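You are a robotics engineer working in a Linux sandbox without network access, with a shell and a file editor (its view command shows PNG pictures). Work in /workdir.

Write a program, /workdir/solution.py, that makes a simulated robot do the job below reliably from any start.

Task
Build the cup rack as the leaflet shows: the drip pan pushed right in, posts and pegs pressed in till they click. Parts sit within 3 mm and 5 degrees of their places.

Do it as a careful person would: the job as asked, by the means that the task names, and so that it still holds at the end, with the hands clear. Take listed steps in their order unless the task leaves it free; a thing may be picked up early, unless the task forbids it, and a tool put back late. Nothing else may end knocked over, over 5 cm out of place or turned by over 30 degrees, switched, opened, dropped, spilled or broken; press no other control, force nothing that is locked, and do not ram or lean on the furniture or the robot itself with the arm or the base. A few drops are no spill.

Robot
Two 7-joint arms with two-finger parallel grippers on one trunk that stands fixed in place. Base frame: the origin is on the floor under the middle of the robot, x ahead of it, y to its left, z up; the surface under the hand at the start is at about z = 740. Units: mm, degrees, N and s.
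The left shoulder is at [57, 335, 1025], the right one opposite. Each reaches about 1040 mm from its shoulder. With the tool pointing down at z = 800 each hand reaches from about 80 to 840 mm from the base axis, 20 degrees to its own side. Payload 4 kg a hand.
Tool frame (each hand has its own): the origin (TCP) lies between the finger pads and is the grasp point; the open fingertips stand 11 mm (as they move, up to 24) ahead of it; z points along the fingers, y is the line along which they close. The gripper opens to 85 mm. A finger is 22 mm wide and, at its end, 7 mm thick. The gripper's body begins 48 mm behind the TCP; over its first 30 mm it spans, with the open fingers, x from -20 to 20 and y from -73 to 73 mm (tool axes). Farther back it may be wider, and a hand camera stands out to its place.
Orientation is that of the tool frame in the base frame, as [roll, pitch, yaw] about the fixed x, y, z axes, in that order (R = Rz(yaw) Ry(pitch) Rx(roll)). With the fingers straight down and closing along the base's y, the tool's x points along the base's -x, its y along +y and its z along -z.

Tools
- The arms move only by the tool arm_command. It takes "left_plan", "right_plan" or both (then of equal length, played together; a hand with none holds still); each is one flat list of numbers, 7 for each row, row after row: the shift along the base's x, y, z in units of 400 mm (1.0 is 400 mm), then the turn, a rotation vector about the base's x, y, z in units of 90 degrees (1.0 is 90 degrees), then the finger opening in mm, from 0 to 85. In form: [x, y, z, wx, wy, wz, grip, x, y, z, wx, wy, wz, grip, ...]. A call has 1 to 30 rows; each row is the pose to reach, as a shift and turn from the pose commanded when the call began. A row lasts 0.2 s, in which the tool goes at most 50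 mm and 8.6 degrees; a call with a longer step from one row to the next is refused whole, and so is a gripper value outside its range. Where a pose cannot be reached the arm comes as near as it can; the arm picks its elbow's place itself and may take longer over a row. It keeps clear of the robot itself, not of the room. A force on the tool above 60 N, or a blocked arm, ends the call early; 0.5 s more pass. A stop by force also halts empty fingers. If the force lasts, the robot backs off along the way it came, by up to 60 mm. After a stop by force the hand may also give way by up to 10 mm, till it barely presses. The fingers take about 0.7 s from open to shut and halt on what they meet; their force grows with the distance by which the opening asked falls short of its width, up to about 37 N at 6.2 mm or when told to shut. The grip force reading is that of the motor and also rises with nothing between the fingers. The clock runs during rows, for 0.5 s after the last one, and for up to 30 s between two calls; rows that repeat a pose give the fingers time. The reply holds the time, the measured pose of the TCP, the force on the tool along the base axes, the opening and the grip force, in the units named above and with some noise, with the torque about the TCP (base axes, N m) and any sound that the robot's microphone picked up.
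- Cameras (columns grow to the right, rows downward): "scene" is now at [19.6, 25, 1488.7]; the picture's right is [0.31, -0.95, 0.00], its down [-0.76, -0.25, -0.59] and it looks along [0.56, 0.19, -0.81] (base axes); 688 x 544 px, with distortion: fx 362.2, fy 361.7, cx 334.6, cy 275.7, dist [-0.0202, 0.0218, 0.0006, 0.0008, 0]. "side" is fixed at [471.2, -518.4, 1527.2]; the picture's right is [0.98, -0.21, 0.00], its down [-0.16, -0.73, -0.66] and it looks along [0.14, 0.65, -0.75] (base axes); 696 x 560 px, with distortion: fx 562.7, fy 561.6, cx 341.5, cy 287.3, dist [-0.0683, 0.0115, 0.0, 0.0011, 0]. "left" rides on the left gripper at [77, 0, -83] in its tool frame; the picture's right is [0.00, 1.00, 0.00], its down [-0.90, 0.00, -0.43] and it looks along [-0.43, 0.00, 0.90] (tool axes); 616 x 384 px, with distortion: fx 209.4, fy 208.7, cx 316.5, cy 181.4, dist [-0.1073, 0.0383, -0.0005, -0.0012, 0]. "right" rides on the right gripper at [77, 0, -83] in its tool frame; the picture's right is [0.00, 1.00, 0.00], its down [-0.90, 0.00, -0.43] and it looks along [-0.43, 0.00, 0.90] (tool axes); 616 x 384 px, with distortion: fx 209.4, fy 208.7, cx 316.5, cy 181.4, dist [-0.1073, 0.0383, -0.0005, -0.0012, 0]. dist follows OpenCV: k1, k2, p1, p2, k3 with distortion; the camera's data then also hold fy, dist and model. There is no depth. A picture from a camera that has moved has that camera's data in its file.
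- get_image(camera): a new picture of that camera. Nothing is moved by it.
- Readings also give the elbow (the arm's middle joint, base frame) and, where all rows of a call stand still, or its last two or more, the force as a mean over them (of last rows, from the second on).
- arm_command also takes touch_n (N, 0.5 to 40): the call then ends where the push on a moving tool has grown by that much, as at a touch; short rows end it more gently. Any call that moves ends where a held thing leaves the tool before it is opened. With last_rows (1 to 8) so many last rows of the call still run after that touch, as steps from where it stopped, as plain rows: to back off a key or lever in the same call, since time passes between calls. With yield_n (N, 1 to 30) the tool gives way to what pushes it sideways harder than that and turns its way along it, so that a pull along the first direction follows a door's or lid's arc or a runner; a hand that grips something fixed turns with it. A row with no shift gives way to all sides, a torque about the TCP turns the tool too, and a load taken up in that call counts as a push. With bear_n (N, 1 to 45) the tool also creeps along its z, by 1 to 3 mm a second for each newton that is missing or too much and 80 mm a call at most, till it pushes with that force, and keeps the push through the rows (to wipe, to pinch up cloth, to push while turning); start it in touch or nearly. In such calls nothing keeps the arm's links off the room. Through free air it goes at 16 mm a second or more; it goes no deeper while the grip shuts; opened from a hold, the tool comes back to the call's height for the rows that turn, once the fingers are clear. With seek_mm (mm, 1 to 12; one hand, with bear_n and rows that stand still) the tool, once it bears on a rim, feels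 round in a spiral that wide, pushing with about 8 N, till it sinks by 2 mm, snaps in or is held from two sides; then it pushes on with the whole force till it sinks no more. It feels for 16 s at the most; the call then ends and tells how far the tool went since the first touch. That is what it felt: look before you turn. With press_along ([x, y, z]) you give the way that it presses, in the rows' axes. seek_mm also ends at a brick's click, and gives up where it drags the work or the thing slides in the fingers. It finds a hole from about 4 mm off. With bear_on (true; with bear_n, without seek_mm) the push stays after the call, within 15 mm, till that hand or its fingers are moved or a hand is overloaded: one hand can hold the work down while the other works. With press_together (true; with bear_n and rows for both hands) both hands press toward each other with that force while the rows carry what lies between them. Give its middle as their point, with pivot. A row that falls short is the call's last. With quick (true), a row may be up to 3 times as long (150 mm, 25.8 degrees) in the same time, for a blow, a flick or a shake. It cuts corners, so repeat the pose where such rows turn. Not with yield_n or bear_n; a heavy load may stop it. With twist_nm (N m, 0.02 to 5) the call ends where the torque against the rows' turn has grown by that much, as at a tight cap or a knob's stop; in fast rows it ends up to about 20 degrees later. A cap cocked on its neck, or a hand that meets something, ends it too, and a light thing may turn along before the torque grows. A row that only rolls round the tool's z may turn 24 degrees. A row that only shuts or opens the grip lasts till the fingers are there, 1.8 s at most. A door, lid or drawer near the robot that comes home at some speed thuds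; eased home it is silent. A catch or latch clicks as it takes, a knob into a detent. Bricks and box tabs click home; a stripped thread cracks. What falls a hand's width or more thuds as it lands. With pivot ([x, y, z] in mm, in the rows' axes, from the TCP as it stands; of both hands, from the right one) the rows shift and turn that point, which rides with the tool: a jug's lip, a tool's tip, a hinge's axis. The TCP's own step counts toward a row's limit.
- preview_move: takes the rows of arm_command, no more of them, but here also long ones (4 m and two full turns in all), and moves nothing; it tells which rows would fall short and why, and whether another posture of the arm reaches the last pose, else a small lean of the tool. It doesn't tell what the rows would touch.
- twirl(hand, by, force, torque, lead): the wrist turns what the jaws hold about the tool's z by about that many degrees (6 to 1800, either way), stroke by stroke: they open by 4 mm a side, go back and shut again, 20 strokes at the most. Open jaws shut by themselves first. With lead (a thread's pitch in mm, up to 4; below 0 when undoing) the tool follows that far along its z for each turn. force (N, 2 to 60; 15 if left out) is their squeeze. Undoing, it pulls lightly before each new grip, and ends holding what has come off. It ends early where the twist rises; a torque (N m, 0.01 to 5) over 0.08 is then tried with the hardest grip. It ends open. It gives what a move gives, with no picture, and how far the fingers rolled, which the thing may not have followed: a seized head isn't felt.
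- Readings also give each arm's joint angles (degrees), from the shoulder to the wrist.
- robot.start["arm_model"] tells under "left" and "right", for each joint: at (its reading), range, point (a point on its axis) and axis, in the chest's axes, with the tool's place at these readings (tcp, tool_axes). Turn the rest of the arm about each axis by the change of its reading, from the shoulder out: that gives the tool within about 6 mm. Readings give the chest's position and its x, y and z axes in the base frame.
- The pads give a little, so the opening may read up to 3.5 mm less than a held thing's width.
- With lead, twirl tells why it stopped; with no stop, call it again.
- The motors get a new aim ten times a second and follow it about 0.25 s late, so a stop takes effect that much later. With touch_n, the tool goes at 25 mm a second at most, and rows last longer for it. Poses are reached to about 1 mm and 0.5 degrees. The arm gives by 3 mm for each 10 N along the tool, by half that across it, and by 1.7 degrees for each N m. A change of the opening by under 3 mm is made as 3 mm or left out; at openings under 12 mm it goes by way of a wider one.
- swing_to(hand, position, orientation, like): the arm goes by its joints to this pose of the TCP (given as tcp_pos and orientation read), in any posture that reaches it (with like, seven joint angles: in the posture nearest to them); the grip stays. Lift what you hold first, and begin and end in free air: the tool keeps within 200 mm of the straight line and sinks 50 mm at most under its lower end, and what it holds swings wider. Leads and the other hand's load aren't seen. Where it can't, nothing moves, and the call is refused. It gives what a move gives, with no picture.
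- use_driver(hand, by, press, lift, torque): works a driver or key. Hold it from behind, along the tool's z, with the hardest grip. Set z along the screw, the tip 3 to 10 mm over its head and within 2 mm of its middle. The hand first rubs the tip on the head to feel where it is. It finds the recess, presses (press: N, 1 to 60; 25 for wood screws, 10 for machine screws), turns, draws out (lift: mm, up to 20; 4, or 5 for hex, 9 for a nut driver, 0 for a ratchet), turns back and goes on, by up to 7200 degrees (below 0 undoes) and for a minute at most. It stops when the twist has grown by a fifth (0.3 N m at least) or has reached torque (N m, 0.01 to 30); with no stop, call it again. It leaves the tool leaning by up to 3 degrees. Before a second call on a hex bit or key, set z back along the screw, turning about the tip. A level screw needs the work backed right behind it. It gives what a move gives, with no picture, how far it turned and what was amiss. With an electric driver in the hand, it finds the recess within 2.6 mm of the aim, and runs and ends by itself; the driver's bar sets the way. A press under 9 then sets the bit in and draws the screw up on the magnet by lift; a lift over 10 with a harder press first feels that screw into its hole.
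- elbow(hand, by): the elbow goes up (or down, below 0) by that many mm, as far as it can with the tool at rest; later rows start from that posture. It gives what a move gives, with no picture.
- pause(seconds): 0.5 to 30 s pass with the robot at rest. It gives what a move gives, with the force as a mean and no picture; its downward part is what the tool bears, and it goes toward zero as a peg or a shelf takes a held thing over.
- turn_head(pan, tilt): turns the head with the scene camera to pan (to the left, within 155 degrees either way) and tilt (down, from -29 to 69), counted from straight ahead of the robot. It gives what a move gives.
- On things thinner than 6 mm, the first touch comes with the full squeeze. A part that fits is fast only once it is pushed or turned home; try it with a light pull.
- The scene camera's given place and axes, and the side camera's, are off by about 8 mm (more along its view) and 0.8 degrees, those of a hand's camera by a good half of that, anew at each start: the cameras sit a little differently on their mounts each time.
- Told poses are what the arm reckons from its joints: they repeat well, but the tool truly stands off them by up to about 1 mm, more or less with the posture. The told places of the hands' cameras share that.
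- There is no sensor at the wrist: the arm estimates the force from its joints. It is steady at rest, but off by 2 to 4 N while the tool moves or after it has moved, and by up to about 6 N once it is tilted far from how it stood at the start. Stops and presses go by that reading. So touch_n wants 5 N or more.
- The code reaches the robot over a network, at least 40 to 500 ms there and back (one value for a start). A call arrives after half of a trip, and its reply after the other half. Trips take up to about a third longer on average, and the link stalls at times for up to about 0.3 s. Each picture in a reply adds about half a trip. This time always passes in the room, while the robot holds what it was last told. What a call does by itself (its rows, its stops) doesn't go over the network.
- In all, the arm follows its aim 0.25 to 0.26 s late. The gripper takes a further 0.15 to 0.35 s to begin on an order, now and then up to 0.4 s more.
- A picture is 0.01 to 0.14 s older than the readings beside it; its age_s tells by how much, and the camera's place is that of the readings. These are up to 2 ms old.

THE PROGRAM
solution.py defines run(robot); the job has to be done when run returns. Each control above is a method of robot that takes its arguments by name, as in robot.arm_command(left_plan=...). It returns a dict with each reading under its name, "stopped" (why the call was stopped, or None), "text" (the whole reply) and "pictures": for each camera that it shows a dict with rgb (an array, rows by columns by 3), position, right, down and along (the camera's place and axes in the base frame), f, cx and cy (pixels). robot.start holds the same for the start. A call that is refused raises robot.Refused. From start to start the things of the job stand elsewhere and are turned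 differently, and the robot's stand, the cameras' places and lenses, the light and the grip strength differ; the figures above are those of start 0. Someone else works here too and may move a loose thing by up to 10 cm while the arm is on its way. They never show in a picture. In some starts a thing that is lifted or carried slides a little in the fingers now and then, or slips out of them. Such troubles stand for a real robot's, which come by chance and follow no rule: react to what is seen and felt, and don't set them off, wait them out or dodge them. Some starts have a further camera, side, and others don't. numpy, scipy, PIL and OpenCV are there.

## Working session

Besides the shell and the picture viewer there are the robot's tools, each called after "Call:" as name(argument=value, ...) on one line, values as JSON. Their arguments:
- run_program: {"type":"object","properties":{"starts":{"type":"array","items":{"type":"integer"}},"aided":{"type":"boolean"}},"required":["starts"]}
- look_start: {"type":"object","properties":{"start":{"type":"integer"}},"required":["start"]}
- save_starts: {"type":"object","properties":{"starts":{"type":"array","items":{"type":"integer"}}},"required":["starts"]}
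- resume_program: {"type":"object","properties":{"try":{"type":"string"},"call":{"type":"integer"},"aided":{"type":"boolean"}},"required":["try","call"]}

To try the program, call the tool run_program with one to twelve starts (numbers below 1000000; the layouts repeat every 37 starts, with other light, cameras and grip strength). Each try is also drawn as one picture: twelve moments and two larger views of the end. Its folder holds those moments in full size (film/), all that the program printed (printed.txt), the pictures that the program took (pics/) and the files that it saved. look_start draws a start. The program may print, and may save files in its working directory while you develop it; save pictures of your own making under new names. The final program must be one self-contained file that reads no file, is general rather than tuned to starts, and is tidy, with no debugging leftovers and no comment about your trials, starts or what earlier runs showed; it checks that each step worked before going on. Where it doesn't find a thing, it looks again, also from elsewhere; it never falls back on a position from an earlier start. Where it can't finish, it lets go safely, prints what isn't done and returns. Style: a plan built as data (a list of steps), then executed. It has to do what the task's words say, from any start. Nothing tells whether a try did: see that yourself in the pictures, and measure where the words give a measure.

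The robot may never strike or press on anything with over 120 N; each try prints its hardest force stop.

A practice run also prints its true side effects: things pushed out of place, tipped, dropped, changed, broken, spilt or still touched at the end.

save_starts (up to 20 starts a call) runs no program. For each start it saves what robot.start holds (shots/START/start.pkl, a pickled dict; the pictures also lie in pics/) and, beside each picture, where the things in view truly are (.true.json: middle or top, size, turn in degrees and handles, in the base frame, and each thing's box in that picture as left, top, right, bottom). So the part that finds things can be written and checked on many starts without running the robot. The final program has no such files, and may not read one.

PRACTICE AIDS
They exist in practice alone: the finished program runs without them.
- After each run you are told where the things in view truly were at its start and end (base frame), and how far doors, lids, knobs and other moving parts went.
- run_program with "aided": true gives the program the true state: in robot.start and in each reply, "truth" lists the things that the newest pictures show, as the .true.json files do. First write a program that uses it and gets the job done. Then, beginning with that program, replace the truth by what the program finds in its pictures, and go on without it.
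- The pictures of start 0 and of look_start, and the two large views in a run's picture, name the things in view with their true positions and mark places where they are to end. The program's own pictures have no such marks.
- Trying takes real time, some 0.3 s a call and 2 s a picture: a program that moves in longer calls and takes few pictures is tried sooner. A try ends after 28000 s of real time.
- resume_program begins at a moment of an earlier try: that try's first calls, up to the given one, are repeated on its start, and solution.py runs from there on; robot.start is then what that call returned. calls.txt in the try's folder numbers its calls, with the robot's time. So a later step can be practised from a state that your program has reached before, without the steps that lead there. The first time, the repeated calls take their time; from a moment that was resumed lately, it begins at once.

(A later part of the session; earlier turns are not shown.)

```bash
cd /workdir && cat src/d_arm.py src/e_parts.py
```

```text
# ----------------------------------------------------------------------------
# The arms
# ----------------------------------------------------------------------------

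ROW_SHIFT, ROW_TURN, CALL_ROWS = 48.0, 8.3, 30
EASY_POSTURE = np.array([0.0, 45, 0, 80, 0, 60, 0])
EASY_LOW = np.array([-120.0, -15, -170, 14, -150, 12, -165])
EASY_HIGH = np.array([120.0, 110, 170, 135, 150, 112, 165])


def between(A, B, step=ROW_SHIFT):
    """Poses one row apart on the straight line from A (left out) to B."""
    turn, shift = turn_of(B @ inv(A)), B[:3, 3] - A[:3, 3]
    rows = int(np.ceil(max(norm(shift) / step, norm(turn) / ROW_TURN, 1e-3)))
    return [shifted(turned(A, turn * s), shift * s) for s in np.arange(1, rows + 1) / rows]


def rows_along(poses, step=ROW_SHIFT):
    """Poses one row apart along a path, its first pose left out."""
    fine = [T for A, B in zip(poses, poses[1:]) for T in between(A, B, 8)]
    rows = [poses[0]]
    for T, beyond in zip(fine, fine[1:]):
        shift, turn = gap(rows[-1], beyond)
        if shift > step or turn > ROW_TURN:
            rows.append(T)
    return rows[1:] + fine[-1:]


class Arm:
    def __init__(self, robot, name):
        self.robot, self.name = robot, name
        self.side = 1 if name == "left" else -1
        start, model = robot.start, robot.start["arm_model"][name]
        chest = pose(start["chest position"])
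        chest[:3, :3] = np.transpose(start["chest axes"])
        self.zero = np.array(model["at"], float)
        self.pivots = apply(chest, model["point"])
        self.axes = unit(np.array(model["axis"]) @ chest[:3, :3].T)
        self.zero_tool = pose(model["tcp"], Rotation.from_matrix(np.transpose(model["tool_axes"]))
                              .as_rotvec(degrees=True))
        self.zero_tool = chest @ self.zero_tool
        self.hand_length = norm(self.zero_tool[:3, 3] - self.pivots[5])
        self.length = norm(self.pivots[3] - self.pivots[1]) + norm(self.pivots[5] - self.pivots[3])
        self.grip = FULL_OPENING
        self.load, self.hold = None, None       # the thing in the fingers, and its pose in the tool frame
        self.clicked = self.slipped = False     # since they were last cleared
        self.read(start)
        self.mount = inv(self.tool) @ View(start["pictures"][name]).told
        self.mount_error = np.eye(4)

    def read(self, reply):
        self.reply = reply
        self.tool = pose(reply[self.name + "_tcp_pos"])
        self.tool[:3, :3] = Rotation.from_euler("xyz", reply[self.name + "_orientation"], degrees=True).as_matrix()
        self.joints = np.array(reply[self.name + "_joint angles"], float)
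        self.force = np.array(reply[self.name + "_contact_force"], float)
        self.opening = float(reply[self.name + "_opening"])
        self.clicked |= "snap" in str(reply.get("heard"))
        self.slipped |= "left the tool" in str(reply.get("stopped"))

    # Kinematics, for many postures at once

    def forward(self, joints):
        """Tool poses, and the pivots and axes of the joints."""
        T = np.tile(np.eye(4), (len(joints), 1, 1))
        pivots, axes = [], []
        for pivot, axis, angle in zip(self.pivots, self.axes, (joints - self.zero).T):
            pivots.append(T[:, :3, :3] @ pivot + T[:, :3, 3])
            axes.append(T[:, :3, :3] @ axis)
            T[:, :3, :3] = T[:, :3, :3] @ Rotation.from_rotvec(np.outer(angle, axis), degrees=True).as_matrix()
            T[:, :3, 3] = pivots[-1] - T[:, :3, :3] @ pivot
        return T @ self.zero_tool, np.stack(pivots, axis=1), np.stack(axes, axis=1)

    def postures(self, tools):
        """Joint angles (elbow up) for tool poses, and by how many degrees each clears its limits."""
        tools, free = np.array(tools), [0, 1, 3, 4, 5]
        joints = np.tile(EASY_POSTURE, (len(tools), 1))
        for _ in range(22):
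            T, pivots, axes = self.forward(joints)
            z = T[:, None, :3, 2]
            miss = np.c_[(tools[:, :3, 3] - T[:, :3, 3]) / 300, np.cross(T[:, :3, 2], tools[:, :3, 2])]
            rates = np.concatenate([np.cross(axes, T[:, None, :3, 3] - pivots) / 300,
                                    axes - z * (axes * z).sum(axis=2, keepdims=True)], axis=2)[:, free]
            step = np.linalg.solve(rates @ rates.transpose(0, 2, 1) + 2e-3 * np.eye(5), rates @ miss[..., None])
            step = np.degrees(step[..., 0])
            joints[:, free] += step * np.minimum(1, 20 / (np.abs(step).max(axis=1, keepdims=True) + 1e-9))
            joints[:, 3] = np.maximum(joints[:, 3], 5)
        roll = np.arctan2((np.cross(T[:, :3, 0], tools[:, :3, 0]) * axes[:, 6]).sum(axis=1),
                          (T[:, :3, 0] * tools[:, :3, 0]).sum(axis=1))
        joints[:, 6] = np.degrees(roll)
        ease = np.minimum(joints - EASY_LOW, EASY_HIGH - joints).min(axis=1)
        off_shoulder = np.linalg.norm(pivots[:, 5, :2] - self.pivots[1, :2] * [1, -1], axis=1) - 190
        off_trunk = pivots[:, 5, 0] - 130
        ease = np.minimum(ease, np.minimum(off_shoulder, off_trunk) / 3)
        return joints, np.where(np.linalg.norm(miss, axis=1) < 0.01, ease, -99)

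    def sweep(self, goal, shares=np.linspace(0, 1, 40)):
        """Poses at these shares of the way to goal, as the joints would lead, but evenly rising."""
        ends = self.postures([self.tool, goal])[0]
        ends[0, 6] = self.joints[6] + wrap(ends[0, 6] - self.joints[6])
        poses = self.forward(ends[0] + shares[:, None] * (ends[1] - ends[0]))[0]
        poses[:, 2, 3] = self.tool[2, 3] + shares * (goal - self.tool)[2, 3]
        poses[shares == 0], poses[shares == 1] = self.tool, goal
        return poses

    def level_sweep(self, goal, shares):
        """The same, but turning about the vertical and tilting no more than it has to."""
        poses = self.sweep(goal)
        yaw = sum(turn_of(B @ inv(A))[2] for A, B in zip(poses, poses[1:]))
        tilt = turn_of(at(yaw=-yaw) @ goal @ inv(self.tool))
        poses = self.sweep(goal, shares)
        poses[:, :3, :3] = [(at(yaw=s * yaw) @ pose(turn=s * tilt) @ self.tool)[:3, :3] for s in shares]
        return poses

    # Commands

    def rows(self, poses):
        return [float(v) for T in poses for v in
                (*(T[:3, 3] - self.tool[:3, 3]) / 400, *turn_of(T @ inv(self.tool)) / 90, self.grip)]

    def follow(self, poses, **options):
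        return follow({self: poses}, **options)

    def move(self, *goals, step=ROW_SHIFT, **options):
        """Straight lines through the goals. Tells whether the tool went all the way."""
        legs = zip((self.tool,) + goals, goals)
        return self.follow([T for A, B in legs for T in between(A, B, step=step)], **options)

    def swing(self, goal):
        """Goes to goal by the joints, into the easy posture."""
        try:
            self.read(self.robot.swing_to(
                hand=self.name, position=goal[:3, 3].tolist(), like=self.postures([goal])[0][0].tolist(),
                orientation=Rotation.from_matrix(goal[:3, :3]).as_euler("xyz", degrees=True).tolist()))
        except self.robot.Refused:
            return False
        return max(gap(self.tool, goal)) < 4

    def raise_elbow(self):
        if abs(self.joints[2]) > 30:
            self.read(self.robot.elbow(hand=self.name, by=150))
            note("elbow", self.joints)

        self.grip = float(opening)
        self.follow([self.tool])

    def look(self):
        view = View(self.robot.get_image(camera=self.name)["pictures"][self.name], opening=self.opening)
        view.arm, view.tool = self, view.told @ inv(self.mount)
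        view.camera = view.told @ self.mount_error
        self.last_view = view
        return view

    def preview(self, tool):
        """A stand-in for the picture that the hand would take at this pose."""
        view = copy.copy(self.last_view)
        view.tool, view.camera, view.opening = tool, tool @ self.mount @ self.mount_error, self.opening
        return view

    def carried(self, tool):
        return [(self.load.kind.model, tool @ self.hold)] if self.load else []


def follow(paths, **options):
    """Plays a list of poses for each arm. Tells whether nothing stopped them."""
    length = max(len(poses) for poses in paths.values())
    paths = {arm: poses + poses[-1:] * (length - len(poses)) for arm, poses in paths.items()}
    robot, done = next(iter(paths)).robot, 0
    while done < length:
        end = done + 1
        while end < min(length, done + CALL_ROWS) and all(gap(a.tool, p[end])[1] < 170 for a, p in paths.items()):
            end += 1
        reply = robot.arm_command(**{a.name + "_plan": a.rows(p[done:end]) for a, p in paths.items()}, **options)
        for arm in paths:
            arm.read(reply)
        if reply["stopped"] or any(max(gap(arm.tool, poses[end - 1])) > 4 for arm, poses in paths.items()):
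            return False
        done = end
    return True

# ----------------------------------------------------------------------------
# The parts of the kit, each in its own frame: upright, its foot at z = 0
# ----------------------------------------------------------------------------

TABLE = 740.0
CORNERS = [(108, 58), (-108, 58), (108, -58), (-108, -58)]
SOCKETS = [60, 0, -60]


def both(low, high):
    """A range and its mirror image."""
    return (low, high), (-high, -low)


def base_pieces():
    return ([rod(11.9, (0, 56), x, y, bore=7.6) for x, y in CORNERS]
            + [box(x, (-58, 58), (0, 52)) for x in both(96.1, 98.9)]
            + [box((-98.9, 98.9), (55.2, 58), (0, 52)), box((-98.9, 98.9), (-58, -55.2), (24, 52)),
               box((-96.1, 96.1), (-55.2, 55.2), (24, 27.5)), box((-96, 96), (-70, 58), (0, 3.5))])


def pan_pieces():
    return ([box(x, (-49.3, 69.2), (0, 13.5)) for x in both(84.3, 86.8)]
            + [box((-86.8, 86.8), y, (0, 13.5)) for y in ((-49.3, -47.2), (66.7, 69.2))]
            + [box((-86.8, 86.8), (-49.3, 69.2), (0, 2)), box((-19.8, 19.8), (-69, -65), (0, 30)),
               box((-19.8, 19.8), (-65, -49.3), (0, 3.7))])


def comb_pieces():
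    fin = [(-44, 1), (44, 1), (33.7, 39), (27, 46), (-27, 46), (-33.7, 39)]
    return ([box((-94.8, 94.8), y, (0, 2.6)) for y in both(44.4, 53.7)]
            + [prism(fin, 0, 34 * k - 1.9, 34 * k + 1.9) for k in range(-2, 3)])


def holder_pieces():
    return ([box(x, (-43, 43), (0, 80)) for x in ((-19.5, -16.9), (23.9, 26.5))]
            + [box((-19.5, 26.5), y, (0, 80)) for y in both(40.5, 43)]
            + [box(x, y, (2, 78)) for x in ((-16.9, -13), (20, 23.9)) for y in both(2.2, 5.2)]
            + [box((-19.5, 26.5), (-43, 43), (0, 3)), box((-27, -19.5), (-38, 38), (48, 50.4)),
               box((-27, -25), (-38, 38), (30, 50.4))])


def divider_pieces():
    return [box((-19.4, 19.4), (-1.5, 1.5), (0, 90))]


def post_pieces():
    return [rod(5.3, (0, 1.5)), rod(6.8, (1.5, 20)), rod(9.5, (20, 105)), rod(6.1, (105, 142.5)),
            rod(4.6, (142.5, 144))]


def tier_pieces():
    return ([rod(11.8, (0, 24), x, y, bore=6.7) for x, y in CORNERS]
            + [box(x, (-57.9, 57.9), (0, 24)) for x in both(96, 98.8)]
            + [box((-98.8, 98.8), y, (0, 24)) for y in both(55.1, 57.9)]
            + [box((-96, 96), (-55.1, 55.1), (0, 3.3))] + [rod(9.8, (3.3, 20), x, 0, bore=5.4) for x in SOCKETS])


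def peg_pieces():
    return [rod(5, (0, 14.5)), rod(9, (14.5, 17)), rod(6.5, (17, 62.5)), rod(5, (62.5, 64))]


def bar_pieces():
    return [rod(11.5, (0, 23), 0, y) for y in (58, -58)] + [box((-5.8, 5.8), (-63.8, 63.8), (23, 34))]


POST_HOLES = [(x, 22) for x in (-90, -30, 30, 90)]
PEG_HOLES = [(x, -24) for x in SOCKETS]


def post_block_pieces():
    return [box((-108, 108), (-42, 42), (0, 24))] + [rod(5.3, (23.9, 24.1), x, y) for x, y in PEG_HOLES]


def divider_block_pieces():
    return [box((-30, 30), y, (0, 24)) for y in both(2, 20)]


class Grip:
    """A way to hold a part: the tool's pose in the part's frame.

    The pads close along `closing` (degrees round z) on `point`, where the part is `width` thick,
    and reach `sink` below it. The tool leans by `lean` about the closing line. For more reach it
    may come tipped by `tip` across that line; the part then squares itself with the pads.
    A hold that is not `firm` lets the part swivel when it is pushed.
    """

    def __init__(self, point, closing, width, sink, lean=0, tip=0, cost=0.0, room=16):
        a = np.radians(lean)
        behind_tip = (sink - 11 * abs(np.sin(a))) / np.cos(a)
        self.pose, square = (at(*point, closing - 90) @ pose(turn=(angle, 0, 0)) @ pose(turn=(0, lean, 0)) @ DOWN
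                             @ at(z=behind_tip - tip_reach(width)) for angle in (tip, 0))
        self.hold = inv(square)
        self.width, self.opening, self.cost = width, min(FULL_OPENING, width + room), cost
        self.firm = True


def grips(point, closing, width, sink, leans=(0, 16, -16, 32, -32), **options):
    """The same hold with the hand either way round, at several leans."""
    return [Grip(point, closing + half, width, sink, lean, **options) for half in (0, 180) for lean in leans]


def lying_grips(rest, holds):
    """Holds that are described for a part as it lies on the table."""
    for grip in holds:
        grip.pose, grip.hold, grip.firm = inv(rest) @ grip.pose, grip.hold @ rest, False
    return holds


def slants(point, width, sink, **options):
    """Holds across a part that lies with its head toward -x, from which it can be stood up."""
    return [Grip(point, closing, width, sink, side * lean, **options)
            for closing, side in ((270, 1), (90, -1)) for lean in (0, 32, 45, 58)]


class Kind:
    """What is known of a part beforehand.

    rests: how it may lie on the table. twins: turns that leave it the same.
    mixups: other poses that look much the same in a picture.
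    """

    def __init__(self, name, pieces, colour=None, grips=(), rests=(np.eye(4),), twins=(0,), mixups=(), marks=None,
                 relay_rests=None):
        self.name, self.model, self.colour = name, Model(pieces), colour
        self.relay_rests = rests[:1] if relay_rests is None else relay_rests
        self.rests, self.twins, self.mixups = rests, [at(yaw=a) for a in twins], mixups
        self.marks, self.all_grips = Model(marks) if marks else self.model, grips

    def grips(self):
        return [g for g in self.all_grips if hand_model(g.opening).clearance(apply(inv(g.pose), self.model.skin)) > 1.5]

    def templates(self):
        return [Template(self.marks, rest, self.colour, 360 if len(self.twins) != 2 else 180) for rest in self.rests]


def half_turn(x=0, y=0):
    return at(x, y, 0, 180) @ at(-x, -y)


GREY, GREEN, WOOD, GREY_SPOT = range(4)
PEG_LYING = pose((0, 0, 8.2), (0, -93, 0)) @ at(z=-32)
POST_LYING = pose((0, 0, 9.5), (0, -90, 0)) @ at(z=-72)
DIVIDER_FLAT = pose((0, 0, 1.5), (0, -90, 0)) @ at(z=-45, yaw=90)
ALL_ROUND = range(0, 360, 30)

BASE = Kind("base", base_pieces(), GREY, mixups=[half_turn()],
            grips=[g for y in (56.6, -56.6) for g in grips((0, y, 40), 90, 2.7, 11, (0, 16, -16))])
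PAN = Kind("drip pan", pan_pieces(), GREY, mixups=[half_turn(0, 9.8)],
           grips=grips((0, -67, 23), 90, 4, 7, room=12) + grips((0, -67, 21), 0, 39, 12, cost=3)
           + [g for x in (85.3, -85.3) for g in grips((x, 5, 9), 0, 2.1, 5, cost=5)]
           + [g for x, y in ((0, 68), (48, -48.3), (-48, -48.3)) for g in grips((x, y, 9), 90, 2.1, 5, cost=5)])
COMB = Kind("saucer comb", comb_pieces(), GREEN, twins=(0, 180), mixups=[at(34), at(-34)],
            grips=[g for k in range(-2, 3) for g in grips((34 * k, 0, 32), 0, 3.8, 14, cost=3 * abs(k))]
            + grips((0, 0, 36), 90, 72, 9, cost=10))
HOLDER = Kind("chopstick holder", holder_pieces(), GREY, mixups=[half_turn(3.5)],
              grips=grips((3.5, 0, 68), 0, 46, 12)
              + [g for y in (41.8, -41.8) for g in grips((3.5, y, 70), 90, 2.5, 10, (0, 16, -16, 28, -28, 38, -38), cost=2)])
DIVIDER = Kind("divider", divider_pieces(), GREEN, twins=(0, 180), rests=[at(z=4), DIVIDER_FLAT],
               relay_rests=[DIVIDER_FLAT],
               grips=grips((0, 0, 82), 90, 3, 8, room=14)
               + lying_grips(DIVIDER_FLAT, slants((-30, 0, 2), 38.8, 1.2)))
POST = Kind("post", post_pieces(), GREY_SPOT, twins=ALL_ROUND, rests=[POST_LYING], mixups=[pose((0, 0, 125), (180, 0, 0))],
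            grips=[g for a in (0, 45, 90, 135) for g in grips((0, 0, 124), a, 12, 17, (0, 16, -16))]
            + lying_grips(POST_LYING, slants((-5, 0, 9.5), 19, 7.5)))
TIER = Kind("upper tier", tier_pieces(), GREY, twins=(0, 180),
            grips=[g for a in (0, 90) for g in grips((0, 0, 13), a, 20, 8, (0, 16, -16))])
PEG = Kind("peg", peg_pieces(), GREEN, twins=ALL_ROUND, mixups=[pose((0, 0, 64), (180, 0, 0))],
           rests=[PEG_LYING, at(z=9.5), at()], relay_rests=[at(), PEG_LYING],
           grips=[g for a in (0, 45, 90, 135) for g in grips((0, 0, 48), a, 13, 14, (0, 12, -12))]
           + lying_grips(PEG_LYING, slants((-12, 0, 7.5), 13, 6, room=12)
                         + [g for x in (-25, 6) for g in grips((x, 0, 7.5), 90, 13, 6, (0,), cost=5, room=9)]
                         + [g for y in (7, -7) for g in grips((0, y, 8), 0, 64, 6, (0,), cost=10, room=12)]))
BAR = Kind("carrying bar", bar_pieces(), GREY, twins=(0, 180),
           grips=grips((0, 0, 28), 0, 11.6, 11)
           + [g for tip in (14, -14) for g in grips((0, 0, 28), 0, 11.6, 11, (0,), tip=tip, cost=15)])
POST_BLOCK = Kind("post block", post_block_pieces(), GREY_SPOT, mixups=[half_turn(0, 22), at(60), at(-60)],
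                  marks=[rod(r, (z - 3, z + 1), x, y) for x, y in POST_HOLES for r, z in ((8, 108), (5, 146))])
DIVIDER_BLOCK = Kind("divider block", divider_block_pieces())

HOLDER_SEAT = at(119.5, 0, 5)
PAN_SEAT, PAN_WAY = at(0, -14.6, 4), (0, -130, 0)
```

```bash
cd /workdir && cat src/f_search.py src/g_bench.py
```

```text
# ----------------------------------------------------------------------------
# Finding things on the table by colour and shape
# ----------------------------------------------------------------------------

CELL, LAYER = 4.0, 8.0
GRID_CORNER, GRID_SIZE = np.array([120.0, -720.0]), (240, 400)


def ramp(value, low, high):
    return np.clip((value - low) / (high - low), 0, 1)


def chroma(view):
    tone = cv2.GaussianBlur(view.tone, (0, 0), 0.6) + 3
    return np.log(tone[..., [0, 2]] / tone[..., 1:2])


def wood_chroma(views):
    """The table's colour as this camera shows it: the commonest warm one."""
    c = np.vstack([chroma(view)[:170:3, ::3].reshape(-1, 2) for view in views])
    c = c[c[:, 0] - c[:, 1] > 0.3]
    mode = np.median(c, axis=0)
    for _ in range(8):
        mode = c[np.linalg.norm(c - mode, axis=1) < 0.1].mean(axis=0)
    return mode


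def colour_maps(view):
    """Grey, green and wood in the undistorted picture, times a weight, and that weight."""
    c = chroma(view) - view.arm.wood
    green = ramp(-c.sum(axis=2), 0.25, 0.5)
    grey = ramp(c[..., 1] - c[..., 0], 0.3, 0.5) * (1 - green)
    wood = (1 - green - grey) * (1 - ramp(c[..., 0], 0.15, 0.25))
    maps = cv2.undistort(np.dstack([grey, green, wood, np.ones_like(grey)]).astype(np.float32), view.lens, view.dist)
    u, v = np.meshgrid(np.arange(2, view.size[0], 4), np.arange(2, view.size[1], 4))
    rays = np.c_[u.ravel(), v.ravel(), np.ones(u.size)] @ np.linalg.inv(view.lens).T
    ends = apply(inv(view.tool) @ view.camera, 300 * rays)
    hand = fingers_model(view.opening).hides(apply(inv(view.tool), view.eye), ends, 3.0)
    weight = ramp(-unit(rays) @ view.camera[2, :3], 0.3, 0.9) * ~hand
    weight = cv2.erode(weight.reshape(u.shape).astype(np.float32), np.ones((3, 3)))
    return maps * cv2.resize(weight, tuple(view.size))[..., None]


def colour_space(views, layers):
    """For each cell over the table, the share of the pictures that show each colour through it."""
    sums = np.zeros((layers, *GRID_SIZE, 4), np.float32)
    for view in views:
        maps, to_camera = colour_maps(view), inv(view.camera)
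        for k in range(layers):
            origin = apply(to_camera, [*GRID_CORNER, TABLE + LAYER * k])
            H = view.lens @ np.c_[CELL * to_camera[:3, 1], CELL * to_camera[:3, 0], origin]
            sums[k] += cv2.warpPerspective(maps, H, GRID_SIZE[::-1], flags=cv2.WARP_INVERSE_MAP | cv2.INTER_LINEAR)
    return np.moveaxis(sums[..., :3] / (sums[..., 3:] + 0.05), 3, 0)


def footprint(model, T, margin=0.0):
    """The cells of the table that lie under a model, or within margin of those."""
    cells = (apply(T, model.corners)[:, :2] - GRID_CORNER) / CELL
    mask = np.ones(GRID_SIZE, np.uint8)
    cv2.fillConvexPoly(mask, cv2.convexHull(cells[:, ::-1].round().astype(np.int32)), 0)
    return cv2.distanceTransform(mask, cv2.DIST_L2, 5) * CELL <= margin


class Template:
    """Points in and round a model that rests on the table: the first show its colour, the others not.

    span: after how many degrees of turn it looks the same.
    """

    def __init__(self, model, rest, colour, span):
        self.rest, self.colour, self.span = rest, colour, span
        corners = apply(rest, model.corners)
        self.radius = np.linalg.norm(corners[:, :2], axis=1).max()
        points = np.random.default_rng(0).uniform(corners.min(axis=0) - 12, corners.max(axis=0) + 12, (40000, 3))
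        points[:, 2] = np.maximum(0, (points[:, 2] / LAYER).round()) * LAYER
        depth = model.depth(apply(inv(rest), points))

        def covered(points):
            """From how many of eight sides the model shows at each point."""
            eyes = [np.array([230 * np.cos(a), 230 * np.sin(a), 500]) for a in np.radians(range(0, 360, 45))]
            return sum(model.hides(apply(inv(rest), eye), apply(inv(rest), eye + (points - eye) * 501
                                                                / (500 - points[:, 2:])), 0.5) for eye in eyes)

        inner, outer = points[depth > -0.5][:600], points[(depth < -5) & (depth > -10)][:1500]
        rim = covered(inner + [3, 3, 0]) + covered(inner - [3, 3, 0]) < 16
        self.inner = np.vstack([inner[rim][:150], inner[-50:]])
        self.outer = outer[covered(outer) <= 5][:200]

    def search(self, space, allowed, count):
        """The best few places as (score, pose), with the model's origin over an allowed cell."""
        pad = int(self.radius / CELL) + 6
        if self.colour == GREY_SPOT:
            own = np.array([cv2.morphologyEx(layer, cv2.MORPH_TOPHAT, np.ones((6, 6))) for layer in space[GREY]])
        else:
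            own = space[self.colour] ** 3
        own, bare = (np.pad((100 * share).astype(np.int16), ((0, 0), (pad, pad), (pad, pad)))
                     for share in (own, 1 - (1 - space[WOOD]) ** 3))
        peaks = []
        for yaw in np.linspace(0, self.span, int(np.ceil(self.span / np.clip(500 / self.radius, 4, 12))), False):
            score = allowed.astype(np.float32)
            for points, shown, power in ((self.inner, own, 1), (self.outer, bare, 1.4)):
                total = np.zeros(GRID_SIZE, np.int16)
                for i, j, k in (apply(at(yaw=yaw), points) / [CELL, CELL, LAYER] + [pad, pad, 0]).round().astype(int):
                    total += shown[k, i:i + GRID_SIZE[0], j:j + GRID_SIZE[1]]
                score *= (total.astype(np.float32) / (100 * len(points))) ** power
            top = (score == cv2.dilate(score, np.ones((7, 7)))) & (score > 0.05)
            peaks += [(float(score[i, j]), *(GRID_CORNER + CELL * np.array([i, j])), yaw) for i, j in np.argwhere(top)]
        best = []
        for peak in sorted(peaks, reverse=True):
            if all(np.hypot(peak[1] - b[1], peak[2] - b[2]) > 16
                   or abs(wrap((peak[3] - b[3]) * 360 / self.span)) * self.span / 360 > 45 for b in best):
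                best.append(peak)
                if len(best) == count:
                    break
        return [(score, at(x, y, TABLE, yaw) @ self.rest) for score, x, y, yaw in best]


def table_top(space):
    """The cells that the table covers, whatever stands on them."""
    wood = cv2.morphologyEx((space[WOOD, 0] > 0.7).astype(np.uint8), cv2.MORPH_OPEN, np.ones((5, 5)))
    _, labels, stats, _ = cv2.connectedComponentsWithStats(wood)
    cells = np.argwhere((labels > 0) & (stats[labels, cv2.CC_STAT_AREA] > 150))
    return cv2.fillConvexPoly(np.zeros(GRID_SIZE, np.uint8), cv2.convexHull(cells[:, ::-1].astype(np.int32)), 1) > 0


def calibrate(views, things):
    """Finds how each hand's camera sits on its mount, from (model, pose) of things on the table."""
    arms = list({view.arm: 0 for view in views})
    pairs = [(view, k) for k, (model, T) in enumerate(things) for view in best_views(views, model, T, 9)]

    def mount_error(x, arm):
        i = 6 * arms.index(arm)
        return arm.mount_error @ pose(x[i:i + 3], x[i + 3:i + 6])

    def scene(x):
        errors = {arm: mount_error(x, arm) for arm in arms}
        poses = [shifted(turned(T, (0, 0, yaw)), (dx, dy, 0))
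                 for (_, T), (dx, dy, yaw) in zip(things, x[6 * len(arms):].reshape(-1, 3))]
        return [(view, view.told @ errors[view.arm], things[k][0], poses[k]) for view, k in pairs]

    x, _, score = adjust(scene, [4, 4, 4, 0.5, 0.5, 0.5] * len(arms) + [8, 8, 5] * len(things), (7, 5, 4, 3, 2, 2))
    for arm in arms:
        arm.mount_error = mount_error(x, arm)
    for view in views:
        view.camera = view.told @ view.arm.mount_error
    return score


def best_views(views, model, T, count):
    """The pictures in which a model shows largest and least hidden."""
    points, worth = apply(T, model.corners[::3]), []
    for view in views:
        local = apply(inv(view.camera), points)
        seen = (local[:, 2] > 15) & view.inside(view.pixels(local))
        seen &= ~fingers_model(view.opening).hides(apply(inv(view.tool), view.eye), apply(inv(view.tool), points))
        worth.append(seen.mean() ** 2 * 350 / np.linalg.norm(local, axis=1).mean())
    return [views[k] for k in np.argsort(worth)[::-1][:count] if worth[k] > 0.2]

# ----------------------------------------------------------------------------
# What stands where
# ----------------------------------------------------------------------------

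KIT = {TIER: 1, BASE: 1, COMB: 1, PAN: 1, HOLDER: 1, BAR: 2, POST_BLOCK: 1, DIVIDER: 1, PEG: 3, POST: 4}
SURE, LIKELY = 0.62, 0.48       # shares of a model's edges that must be found


class Thing:
    """A part, or a block that holds parts. It moves with its host, if it has one."""

    def __init__(self, kind, T, host=None):
        self.kind, self.pose, self.host = kind, T, host
        self.step, self.seat = None, None           # the step that it was put in for, and its place in the host
        self.home, self.pushes = False, 0           # whether it sits in that place; how often it was pushed on
        self.way_out = np.array([0, 0, 36.0])       # the shift that frees it, in its own frame if it has a host
        self.failures = collections.Counter()       # added costs of the holds that have failed on it

    @property
    def root(self):
        return self.host.root if self.host else self


def solids(things):
    return [(thing.kind.model, thing.pose) for thing in things]


def level_frame(T):
    return pose(T[:3, 3])


def cell_of(points):
    cells = ((points[..., :2] - GRID_CORNER) / CELL).round().astype(int)
    return tuple(np.moveaxis(np.clip(cells, 0, np.array(GRID_SIZE) - 1), -1, 0))


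def fit_resting(kind, members, views, others=(), slack=0.03, mixups=True):
    """Fits things that rest on the table as one; the first is of this kind and may be mixed up."""
    T = members[0][1]
    fits = []
    for mixup in [np.eye(4)] + (list(kind.mixups) if mixups else []):
        swap = T @ mixup @ inv(T)
        if mixup[2, 2] < 0:         # end for end: a lying rod is turned on the table
            if T[2, 2] > 0.5:
                continue
            swap = turned(np.eye(4), (0, 0, 180), apply(T, mixup[:3, 3] / 2))
        frame = level_frame(swap @ T @ pose(kind.model.middle))
        fit = Fit([(m, swap @ U) for m, U in members], views, frame, [5, 5, slack, 0.01, 0.01, 5], (6, 4, 2, 2), others)
        fit.motion = frame @ at(*fit.change[:2], 0, fit.change[5]) @ inv(frame) @ swap
        fit.pose = fit.motion @ T
        fits.append(fit)
    return max(fits, key=lambda fit: fit.score)


def leaning_sheets(heights, top):
    """Corrects a height map for large sheets, which hide all behind them but lean back to the wall."""
    sheet = cv2.morphologyEx(((heights > 0) & top).astype(np.uint8), cv2.MORPH_CLOSE, np.ones((3, 3)))
    sheet = cv2.morphologyEx(sheet, cv2.MORPH_OPEN, np.ones((33, 61)), borderValue=0)
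    sheet = cv2.dilate(sheet, np.ones((5, 5))) > 0
    return np.where(sheet, np.minimum(heights, 2.2 * CELL * np.cumsum(sheet, axis=0)), heights).astype(np.float32)


class Bench:
    """The table with the things on it."""

    def __init__(self):
        self.things = []
        self.missing = []                                   # things that are no longer where they were
        self.top = np.ones(GRID_SIZE, bool)
        self.clutter = np.full(GRID_SIZE, 400, np.float32)  # heights of all that is not of the kit

    def all(self, kind):
        return [thing for thing in self.things if thing.kind is kind]

    def group(self, thing):
        """The thing's root, and everything that moves with it."""
        return self.riders(thing.root)

    def riders(self, thing):
        """The thing, and everything that sits in it."""
        return [thing] + [rider for t in self.things if t.host is thing for rider in self.riders(t)]

    def shift(self, thing, motion):
        for rider in self.riders(thing):
            rider.pose = motion @ rider.pose

    def near(self, point, skip=()):
        return solids(t for t in self.things if t not in skip and norm((t.pose[:3, 3] - point)[:2]) < 330)

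    @staticmethod
    def unpack(kind, T):
        """The things that belong together when one of this kind is found at T."""
        thing = Thing(kind, T)
        if kind is POST_BLOCK:
            return [thing] + [Thing(POST, T @ at(x, y, 4), thing) for x, y in POST_HOLES]
        if kind is DIVIDER and T[2, 2] > 0.9:
            thing.host = Thing(DIVIDER_BLOCK, T @ at(z=-4))
            return [thing, thing.host]
        return [thing]

    def find(self, kind, views, space, members=None, rough=False):
        """The best place for one more thing of this kind, or None."""
        allowed = self.top.copy()
        for thing in self.things:
            if thing.kind not in (POST_BLOCK, DIVIDER_BLOCK):
                allowed &= ~footprint(thing.kind.model, thing.pose)
        members = members or (lambda T: solids(self.unpack(kind, T)))

        def tried(T, mixups):
            seen = best_views(views, kind.model, T, 1 if rough else 4)
            return seen and fit_resting(kind, members(T), seen, self.near(T[:3, 3]), 6 if rough else 0.03, mixups)

        guesses = [guess for template in kind.templates for guess in template.search(space, allowed, 14)]
        best = None
        for _, T in sorted(guesses, key=lambda guess: -guess[0]):
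            fit = tried(T, False)
            if fit and fit.score > 0.4:
                fit = tried(fit.pose, True)
            if fit and (best is None or fit.score > best.score):
                best = fit
                if best.score > SURE:
                    break
        if best is None or best.score < LIKELY:
            return None
        return best.pose

    def lacking(self):
        return [kind for kind, count in KIT.items() if len(self.all(kind)) < count]

    def take_stock(self, views, space, wanted=KIT, rough=False):
        """Looks for the kit's things that are not known yet."""
        for kind in wanted:
            while kind in self.lacking():
                T = self.find(kind, views, space, rough=rough)
                if T is None:
                    break
                self.things += self.unpack(kind, T)
                note("found", kind.name, T[:3, 3], yaw_of(T), T[2, :3])

    def measure(self, thing, views, others=()):
        """Fits a thing that sits in a host. One that is not home yet may be anywhere on its way in."""
        starts, spread = [thing.pose], [0.4, 0.4, 0.04, 0.4, 0.4, 0.4]
        if thing.step and not thing.home:
            way, (play, swivel) = np.array(thing.step.way), thing.step.play
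            starts = [thing.host.pose @ pose(out * unit(way)) @ thing.seat for out in np.arange(0, norm(way), 6)]
            spread = [*np.where(way, 2, [play, play, 0.04]), swivel, swivel, swivel]
        others = self.near(thing.pose[:3, 3], self.riders(thing)) + list(others)
        fits = [Fit([(thing.kind.model, T)], views, T @ pose(thing.kind.model.middle), spread, (4, 3, 2, 2), others)
                for T in starts]
        fits[0].score += 0.03
        best = max(fits, key=lambda fit: fit.score)
        note("  measure", thing.kind.name, best.score, fits.index(best), best.change)
        return best

    def update(self, views):
        """Checks that the known things are still there, and looks for all others."""
        space = colour_space(views, 36)
        self.top = table_top(space)
        for root in [thing for thing in self.things if not thing.host]:
            group = self.group(root)
            seen = best_views(views, root.kind.model, root.pose, 4)
            fit = seen and fit_resting(root.kind, solids(group), seen, self.near(root.pose[:3, 3], group), mixups=False)
            note("check", root.kind.name, fit and fit.score, fit and fit.change)
            if fit and fit.score > SURE:
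                self.shift(root, fit.motion)
                continue
            self.things = [thing for thing in self.things if thing not in group]
            if root.kind in (BASE, POST_BLOCK):
                T = self.find(root.kind, views, space, lambda T: [(m, T @ inv(root.pose) @ U) for m, U in solids(group)])
                self.things += group
                if T is not None:
                    self.shift(root, T @ inv(root.pose))
            else:
                self.missing.append(root)
        doubtful = [thing for thing in self.things + self.missing if thing.host and not thing.home]
        self.things, self.missing = ([t for t in things if t not in doubtful] for things in (self.things, self.missing))
        for thing in doubtful:
            if thing.kind in self.lacking() and thing.host in self.things:
                fit = self.measure(thing, best_views(views, thing.kind.model, thing.pose, 4))
                (self.things if fit.score > LIKELY else self.missing).append(thing)
                if fit.score > LIKELY:
                    thing.pose = fit.pose
        self.take_stock(views, space)
        self.missing = [thing for thing in self.missing if thing.kind in self.lacking()]
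        self.map_clutter(space)

    def map_clutter(self, space):
        """Whatever hides the wood from all sides and is not of the kit is taken to be in the way."""
        blocked = (space[WOOD] < 0.12) | (space.sum(axis=0) < 0.3)
        heights = np.cumprod(blocked | np.roll(blocked, -1, axis=0), axis=0).sum(axis=0) * LAYER
        heights = cv2.morphologyEx(heights.astype(np.float32), cv2.MORPH_OPEN, np.ones((2, 2)))
        for thing in self.things:
            heights[footprint(thing.kind.model, thing.pose, 10)] = 0
        heights[np.cumsum(self.top, axis=0) == 0] = 0       # nothing stands before the table or beside it
        heights[(np.cumsum(self.top, axis=0) <= 4) | (np.cumsum(self.top[:, ::-1], axis=1)[:, ::-1] <= 4)
                & (heights < 60)] = 0
        self.clutter = np.minimum(self.clutter, leaning_sheets(heights, self.top))

    def heights(self, skip=()):
        heights = self.clutter.copy()
        for thing in self.things:
            if thing not in skip:
                for piece in thing.kind.model.pieces:
                    under = footprint(piece, thing.pose)
                    heights[under] = np.maximum(heights[under], apply(thing.pose, piece.corners)[:, 2].max() - TABLE)
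        return heights

    def cloud(self, skip=()):
        """Points on everything that the hand must keep clear of."""
        rim = self.clutter - cv2.erode(self.clutter, np.ones((3, 3)))
        points = [apply(t.pose, t.kind.model.skin) for t in self.things if t not in skip]
        for drop in np.arange(0, 280, 14):
            cells = np.argwhere(rim > drop) if drop else 2 * np.argwhere(self.clutter[::2, ::2] > 0)
            points.append(np.c_[GRID_CORNER + CELL * cells, TABLE + self.clutter[tuple(cells.T)] - drop])
        return np.vstack(points)
```

```bash
cd /workdir && cat src/h_routes.py src/j_plan.py
```

```text
# ----------------------------------------------------------------------------
# Choosing a hand, a grip and a way for each part, and a site for the rack
# ----------------------------------------------------------------------------

HOVER = at(z=-60)       # where the hand stops to look, on its way to a grip
NO_WAY = 1000.0         # the cost of what cannot be done
RELAY = 40.0            # the cost of setting a part down to take it anew
SKIM = 12.0             # how far above the bare table a load is carried
SLOPE = 2.0             # how steeply a path rises and falls
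CLEARING = 22.0         # the cost of moving a small part out of the rack's way


def lean_of(tool):
    return np.degrees(np.arccos(np.clip(-tool[..., 2, 2], -1, 1)))


def reach_costs(arm, tools):
    """How awkward it is for the arm to stand at each of the tool poses, and to come and go."""
    costs = np.full(len(tools), NO_WAY)
    wrists = tools[:, :3, 3] - arm.hand_length * tools[:, :3, 2]
    maybe = np.linalg.norm(wrists - arm.pivots[1], axis=1) < arm.length
    if maybe.any():
        ease = arm.postures(np.vstack([shifted(tools[maybe], (0, 0, 20)), tools[maybe] @ HOVER]))[1]
        ease, lean = ease.reshape(2, -1).min(axis=0), lean_of(tools[maybe])
        costs[maybe] = np.where(ease < 0, NO_WAY, np.maximum(0, 22 - ease) ** 2 / 25 + (lean / 22) ** 2.7)
    return costs


def room_cost(tool, opening, cloud):
    """How tight it is for the hand at this pose."""
    hand = hand_model(opening)
    if apply(tool, hand.corners)[:, 2].min() < TABLE:
        return NO_WAY
    points = apply(inv(tool), cloud)
    by_tips = points[:, 2] > -20
    room = min(2 * hand.clearance(points[by_tips]), hand.clearance(points[~by_tips]))
    return min(NO_WAY, max(0, 18 - room) ** 2 / 4 + 8 * max(0, 6 - room) ** 2)


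def hold_costs(arms, grips, poses, cloud):
    """The cost of holding a part at each pose: rows by pose, columns by arm and grip."""
    tools = np.array([T @ grip.pose for T in poses for grip in grips])
    costs = np.array([reach_costs(arm, tools) for arm in arms]).reshape(len(arms), len(poses), len(grips))
    for i, T in enumerate(poses):
        near = cloud[np.linalg.norm(cloud[:, :2] - T[:2, 3], axis=1) < 380]
        for k in np.flatnonzero(costs[:, i].min(axis=0) < NO_WAY):
            costs[:, i, k] += grips[k].cost + room_cost(T @ grips[k].pose, grips[k].opening, near)
    return np.hstack(costs)


def room_map(bench, skip):
    """For each cell, how far it is from any thing, and how far from the table's edges."""
    return [cv2.distanceTransform(np.pad(free, 1).astype(np.uint8), cv2.DIST_L2, 5)[1:-1, 1:-1] * CELL
            for free in (bench.heights(skip) == 0, bench.top)]


def plan_points(model, T=np.eye(4)):
    """Points all over the ground plan of a model."""
    points = apply(T, model.skin) * [1, 1, 0]
    return points[np.unique((points / 10).round(), axis=0, return_index=True)[1]]


def least(field, points, places):
    """The lowest value of a map under a set of points, for each of many poses of the set."""
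    return field[cell_of(points @ places[:, :3, :3].transpose(0, 2, 1) + places[:, None, :3, 3])].min(axis=1)


def places_on_table(step, yaw_step):
    return np.array([at(x, y, TABLE, yaw) for yaw in range(0, 360, yaw_step)
                     for x in range(260, 720, step) for y in range(-260, 560, step)])


def rest_places(bench, thing, site=None):
    """Free places within easy reach where a part can be set down, turned every way; if given, off the rack's site."""
    free, inside = room_map(bench, [thing])
    if site is not None:
        free[footprint(BASE.model, site, 80) | footprint(HOLDER.model, site @ HOLDER_SEAT, 80)
             | footprint(PAN.model, site @ pose(PAN_WAY) @ PAN_SEAT, 35)] = 0
    places, chosen = places_on_table(30, 30), []
    for rest in thing.kind.relay_rests:
        points = plan_points(thing.kind.model, rest)
        room = np.minimum(least(free, points, places), least(inside, points, places) - 15)
        worth = np.minimum(room, 70) - np.linalg.norm(places[:, :2, 3] - [430, 0], axis=1) / 8
        for same_yaw in np.split(np.arange(len(places)), 12):
            picked = []
            for k in same_yaw[np.argsort(-worth[same_yaw])]:
                if room[k] > 14 and len(picked) < 3 and all(gap(places[k], P)[0] > 110 for P in picked):
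                    picked.append(places[k])
            chosen += [P @ rest for P in picked]
    return chosen


def lift_needed(arm, poses, heights, margin):
    """How much higher than each pose the hand, with its load, must be to keep a margin from everything."""
    body = [(hand_model(max(arm.opening, arm.grip)), np.eye(4))] + arm.carried(np.eye(4))
    points = np.vstack([apply(T, model.skin[::2]) for model, T in body]).astype(np.float32)
    grown = cv2.dilate(heights, np.ones((2 * round(0.7 * margin / CELL) + 1,) * 2))
    floor = TABLE + np.where(grown > 0, grown + margin, min(margin, SKIM))
    return np.array([(floor[cell_of(moved)] - moved[:, 2]).max() for moved in (apply(T, points) for T in poses)])


def profile(arm, goal, poses, from_start, to_goal, heights):
    """The heights for poses between here and goal: a load goes as low as it can, an empty hand stays up."""
    near_end = np.minimum(from_start, to_goal) < 40
    low = poses[:, 2, 3] + lift_needed(arm, poses, heights, 22)
    low[near_end] = poses[near_end, 2, 3] + lift_needed(arm, poses[near_end], heights, 10)
    for end, distance in ((arm.tool, from_start), (goal, to_goal)):
        low = np.maximum(low, end[2, 3] - (SLOPE * np.maximum(0, distance - 16) if arm.load else np.maximum(0, distance - 130)))
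    return low if arm.load else np.maximum(low, poses[:, 2, 3])


def find_way(arm, goal, sweep, heights, inside):
    """The cheapest way over a grid of places, as (cost, rows of x, y and the share of the turn)."""
    ends = np.array([arm.tool[:2, 3], goal[:2, 3]])
    spots = np.vstack([ends, np.mgrid[150:950:30, -780:880:30].reshape(2, -1).T])
    apart = np.linalg.norm(spots[:, None] - ends, axis=2)
    near = apart.sum(axis=1) < norm(ends[0] - ends[1]) + 600
    spots, apart = spots[near], apart[near]
    shares = np.r_[0, 1, apart[2:, 0] / apart[2:].sum(axis=1)]
    poses = sweep(goal, shares)
    poses[:, :2, 3] = spots
    poses[:, 2, 3] = profile(arm, goal, poses, *apart.T, heights)
    toll = 1 + np.maximum(0, 8 - arm.postures(poses)[1]) ** 2 / 8
    if arm.load:
        corners = np.array([apply(T @ arm.hold, arm.load.kind.model.corners) for T in poses])
        middles = cell_of(corners.mean(axis=1))
        toll += (corners[..., 2].min(axis=1) - TABLE) / 20 + cv2.blur(heights, (15, 15))[middles] / 5
        toll += np.maximum(0, 90 - inside[middles]) / 10
    a, b = KDTree(spots).query_pairs(70, output_type="ndarray").T
    costs = np.linalg.norm(poses[a, :3, 3] - poses[b, :3, 3], axis=1) * (toll[a] + toll[b]) / 2 + 1
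    total, onward = dijkstra(coo_matrix((costs, (a, b)), (len(spots),) * 2), False, 1, True)
    chain = [0]
    while chain[-1] != 1:
        chain.append(onward[chain[-1]])
    return total[0], np.c_[spots, shares][chain]


def plan_path(arm, goal, bench):
    """Poses that lead to goal round or over everything in between, within the arm's reach."""
    heights, inside = bench.heights(bench.riders(arm.load) if arm.load else ()), room_map(bench, ())[1]
    best = np.inf, None
    for sweep in (arm.level_sweep, arm.sweep):
        cost, way = find_way(arm, goal, sweep, heights, inside)
        counts = np.maximum(np.linalg.norm(np.diff(way[:, :2], axis=0), axis=1) / 12, np.abs(np.diff(way[:, 2])) * 50)
        way = np.vstack([np.linspace(a, b, int(n) + 1, False) for a, b, n in zip(way, way[1:], counts)] + [way[-1]])
        poses = sweep(goal, way[:, 2])
        poses[:, :2, 3] = way[:, :2]
        gone = np.cumsum([0] + [max(4, norm(step)) for step in np.diff(way[:, :2], axis=0)])
        low = profile(arm, goal, poses, gone, gone[-1] - gone, heights)
        poses[:, 2, 3] = (low - SLOPE * np.maximum(0, np.abs(gone[:, None] - gone) - 20)).max(axis=1)
        strain = max(0, 3 - arm.postures(poses)[1].min())
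        if cost + 500 * strain < best[0]:
            best = cost + 500 * strain, [arm.tool, *poses, goal]
        note("   path", cost, strain, gone[-1], poses[:, 2, 3].max())
        if strain == 0 and gone[-1] < 1.25 * gap(arm.tool, goal)[0] + 200:
            break
    return best[1]


Leg = collections.namedtuple("Leg", "cost thing arm grip goal place")


def plan_leg(bench, arms, thing, goals, relay=True, skip=(), firm=False):
    """The first leg of the easiest way to bring a part to one of the goals.

    A goal is a list of poses that the part passes through; a grip that is not firm stops after the
    second and leaves the rest to another. The leg ends at a goal (its number), or at a place where
    the part is set down to be taken by another grip or hand.
    """
    grips, cloud = thing.kind.grips, bench.cloud([*bench.riders(thing), *skip])
    take = hold_costs(arms, grips, [thing.pose], cloud)[0] + [thing.failures[arm, g] for arm in arms for g in grips]
    finish = hold_costs(arms, grips, [T for goal in goals for T in goal], cloud).reshape(len(goals), -1, len(take))
    regrip = NO_WAY if firm else RELAY / 2 * (finish.shape[1] > 2)
    finish = np.where([g.firm for g in grips] * len(arms), finish.max(axis=1), finish[:, :2].max(axis=1) + regrip)
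    onward, places = finish, []
    if relay and (take + finish).min() > RELAY:
        places = rest_places(bench, thing)
    if places:
        rest = hold_costs(arms, grips, places, cloud)
        for _ in range(2):
            onward = np.vstack([finish, rest + RELAY + (rest + onward.min(axis=0)).min(axis=1, keepdims=True)])
    end, hold = np.unravel_index((take + onward).argmin(), onward.shape)
    arm, grip = arms[hold // len(grips)], grips[hold % len(grips)]
    if end < len(goals):
        return Leg((take + onward).min(), thing, arm, grip, end, None)
    return Leg((take + onward).min(), thing, arm, grip, None, places[end - len(goals)])


def small_parts(bench):
    return [thing for thing in bench.things if thing.kind in (PEG, BAR) and not thing.host]


def crowding(points, sites):
    """The cost of a small part at these points, for a rack at each site: by the rack, or in the pan's lane."""
    points = ((points - sites[:, None, :3, 3]) @ sites[:, :3, :3])[..., :2]
    rack, lane = (np.linalg.norm(np.maximum(0, np.abs(points - middle) - half), axis=2).min(axis=1)
                  for middle, half in (((13, 0), (133, 70)), ((0, -145), (87, 70))))
    return np.maximum(0, 85 - rack) ** 2 / 40 + np.maximum(0, 32 - lane) ** 2 / 10


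def rack_sites(bench, arms, count=6):
    """The best places for the base as (cost, pose): free, with room for the pan, and within reach."""
    base = bench.all(BASE)[0]
    places = np.vstack([places_on_table(20, 10), base.pose[None]])
    free, inside = room_map(bench, bench.group(base) + small_parts(bench))
    body = np.vstack([plan_points(BASE.model), plan_points(HOLDER.model, HOLDER_SEAT)])
    lane = plan_points(PAN.model, pose(PAN_WAY) @ PAN_SEAT)
    tab = (pose(PAN_WAY) @ PAN_SEAT @ at(y=-67))[None, :3, 3]

    def reach(arm, points):
        distance = np.linalg.norm(points @ places[:, :2, :3].transpose(0, 2, 1) + places[:, None, :2, 3]
                                  - arm.pivots[1, :2], axis=2)
        return (np.maximum(0, np.maximum(distance - 660, 320 - distance)).max(axis=1) / 20) ** 2

    edge = least(inside, body[::3], places)
    cost = np.where(edge < 25, NO_WAY, np.maximum(0, 100 - edge) ** 2 / 300)
    cost += np.maximum(0, 30 - least(inside, lane[::5], places)) / 3
    for points, wanted in ((body, 32), (lane, 24)):
        room = least(free, points, places)
        cost += np.where(room < 10, NO_WAY, np.maximum(0, wanted - room) ** 2 / 15)
    for thing in small_parts(bench):
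        cost += np.minimum(CLEARING, crowding(apply(thing.pose, thing.kind.model.corners[::4]), places))
    cost += np.maximum(0, 260 - (places @ np.r_[tab[0], 1])[:, 0]) ** 2 / 200
    corners = np.c_[CORNERS, [0] * 4]
    for kind, points in ((PAN, tab), (HOLDER, HOLDER_SEAT[None, :3, 3]), (POST, corners), (TIER, np.zeros((1, 3)))):
        for thing in bench.all(kind)[:1]:
            nearest = min(arms, key=lambda arm: norm(thing.pose[:2, 3] - arm.pivots[1, :2]))
            cost += reach(nearest, points)
    cost[:-1] += 10
    best = []
    for k in np.argsort(cost)[:400]:
        if cost[k] < NO_WAY and len(best) < count and all(np.dot(gap(places[k], P), (1, 2)) > 50 for _, P in best):
            best.append((cost[k], places[k]))
    return best

# ----------------------------------------------------------------------------
# The plan, in the leaflet's order
# ----------------------------------------------------------------------------

# seat: the part's pose in its host. way: from the seat to where it enters. play: how far (mm, degrees)
# it can sit off its line. loose: how far short of the seat it stands by itself. hover: how high over
# its line it is led. beyond: how far past the seat the hand aims. press: with how many newtons it then
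# bears. clicks: a click must be heard.
Step = collections.namedtuple("Step", "kind host seat way play loose hover beyond press clicks",
                              defaults=(None, None, None, (0.3, 0.3), 0, 0, 0, 0, False))

PLAN = [
    Step(BASE),
    Step(PAN, BASE, PAN_SEAT, PAN_WAY, play=(1.5, 0.5), hover=3.5, beyond=3),
    Step(COMB, BASE, at(0, 0, 28), (0, 0, 33), play=(1, 0.5), beyond=0.5),
    Step(HOLDER, BASE, HOLDER_SEAT, (0, 0, 27), play=(1.2, 1.5), beyond=0.5),
    Step(DIVIDER, HOLDER, at(3.5, 0, 4), (0, 0, 82), loose=35),
    *[Step(POST, BASE, at(x, y, 36), (0, 0, 26), loose=4, press=30, clicks=True) for x, y in CORNERS],
    Step(TIER, BASE, at(0, 0, 141), (0, 0, 45), press=10),
    *[Step(PEG, TIER, at(x, 0, 6), (0, 0, 20), loose=4, press=25, clicks=True) for x in SOCKETS],
    *[Step(BAR, TIER, at(x, 0, 24), (0, 0, 21), press=20) for x in (108, -108)],
]
TRIES = 8       # for each step


def run(robot):
    worker, setbacks, surveyed = Worker(robot), collections.Counter(), False
    while True:
        index = next((k for k, step in enumerate(PLAN) if not worker.is_done(step)), None)
        if index is None or setbacks[index] >= TRIES:
            break
        try:
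            if surveyed:
                worker.do(PLAN[index])
            else:
                worker.recover()
                worker.survey()
            surveyed = True
        except (Setback, robot.Refused) as setback:
            note("SETBACK", setback)
            setbacks[index] += 1
            surveyed = False
    try:
        worker.recover()
        worker.make_way()
    except (Setback, robot.Refused) as setback:
        print(f"While clearing the hands: {setback}")
    for step in PLAN:
        if not worker.is_done(step):
            print(f"Not done: {step.kind.name}")
```

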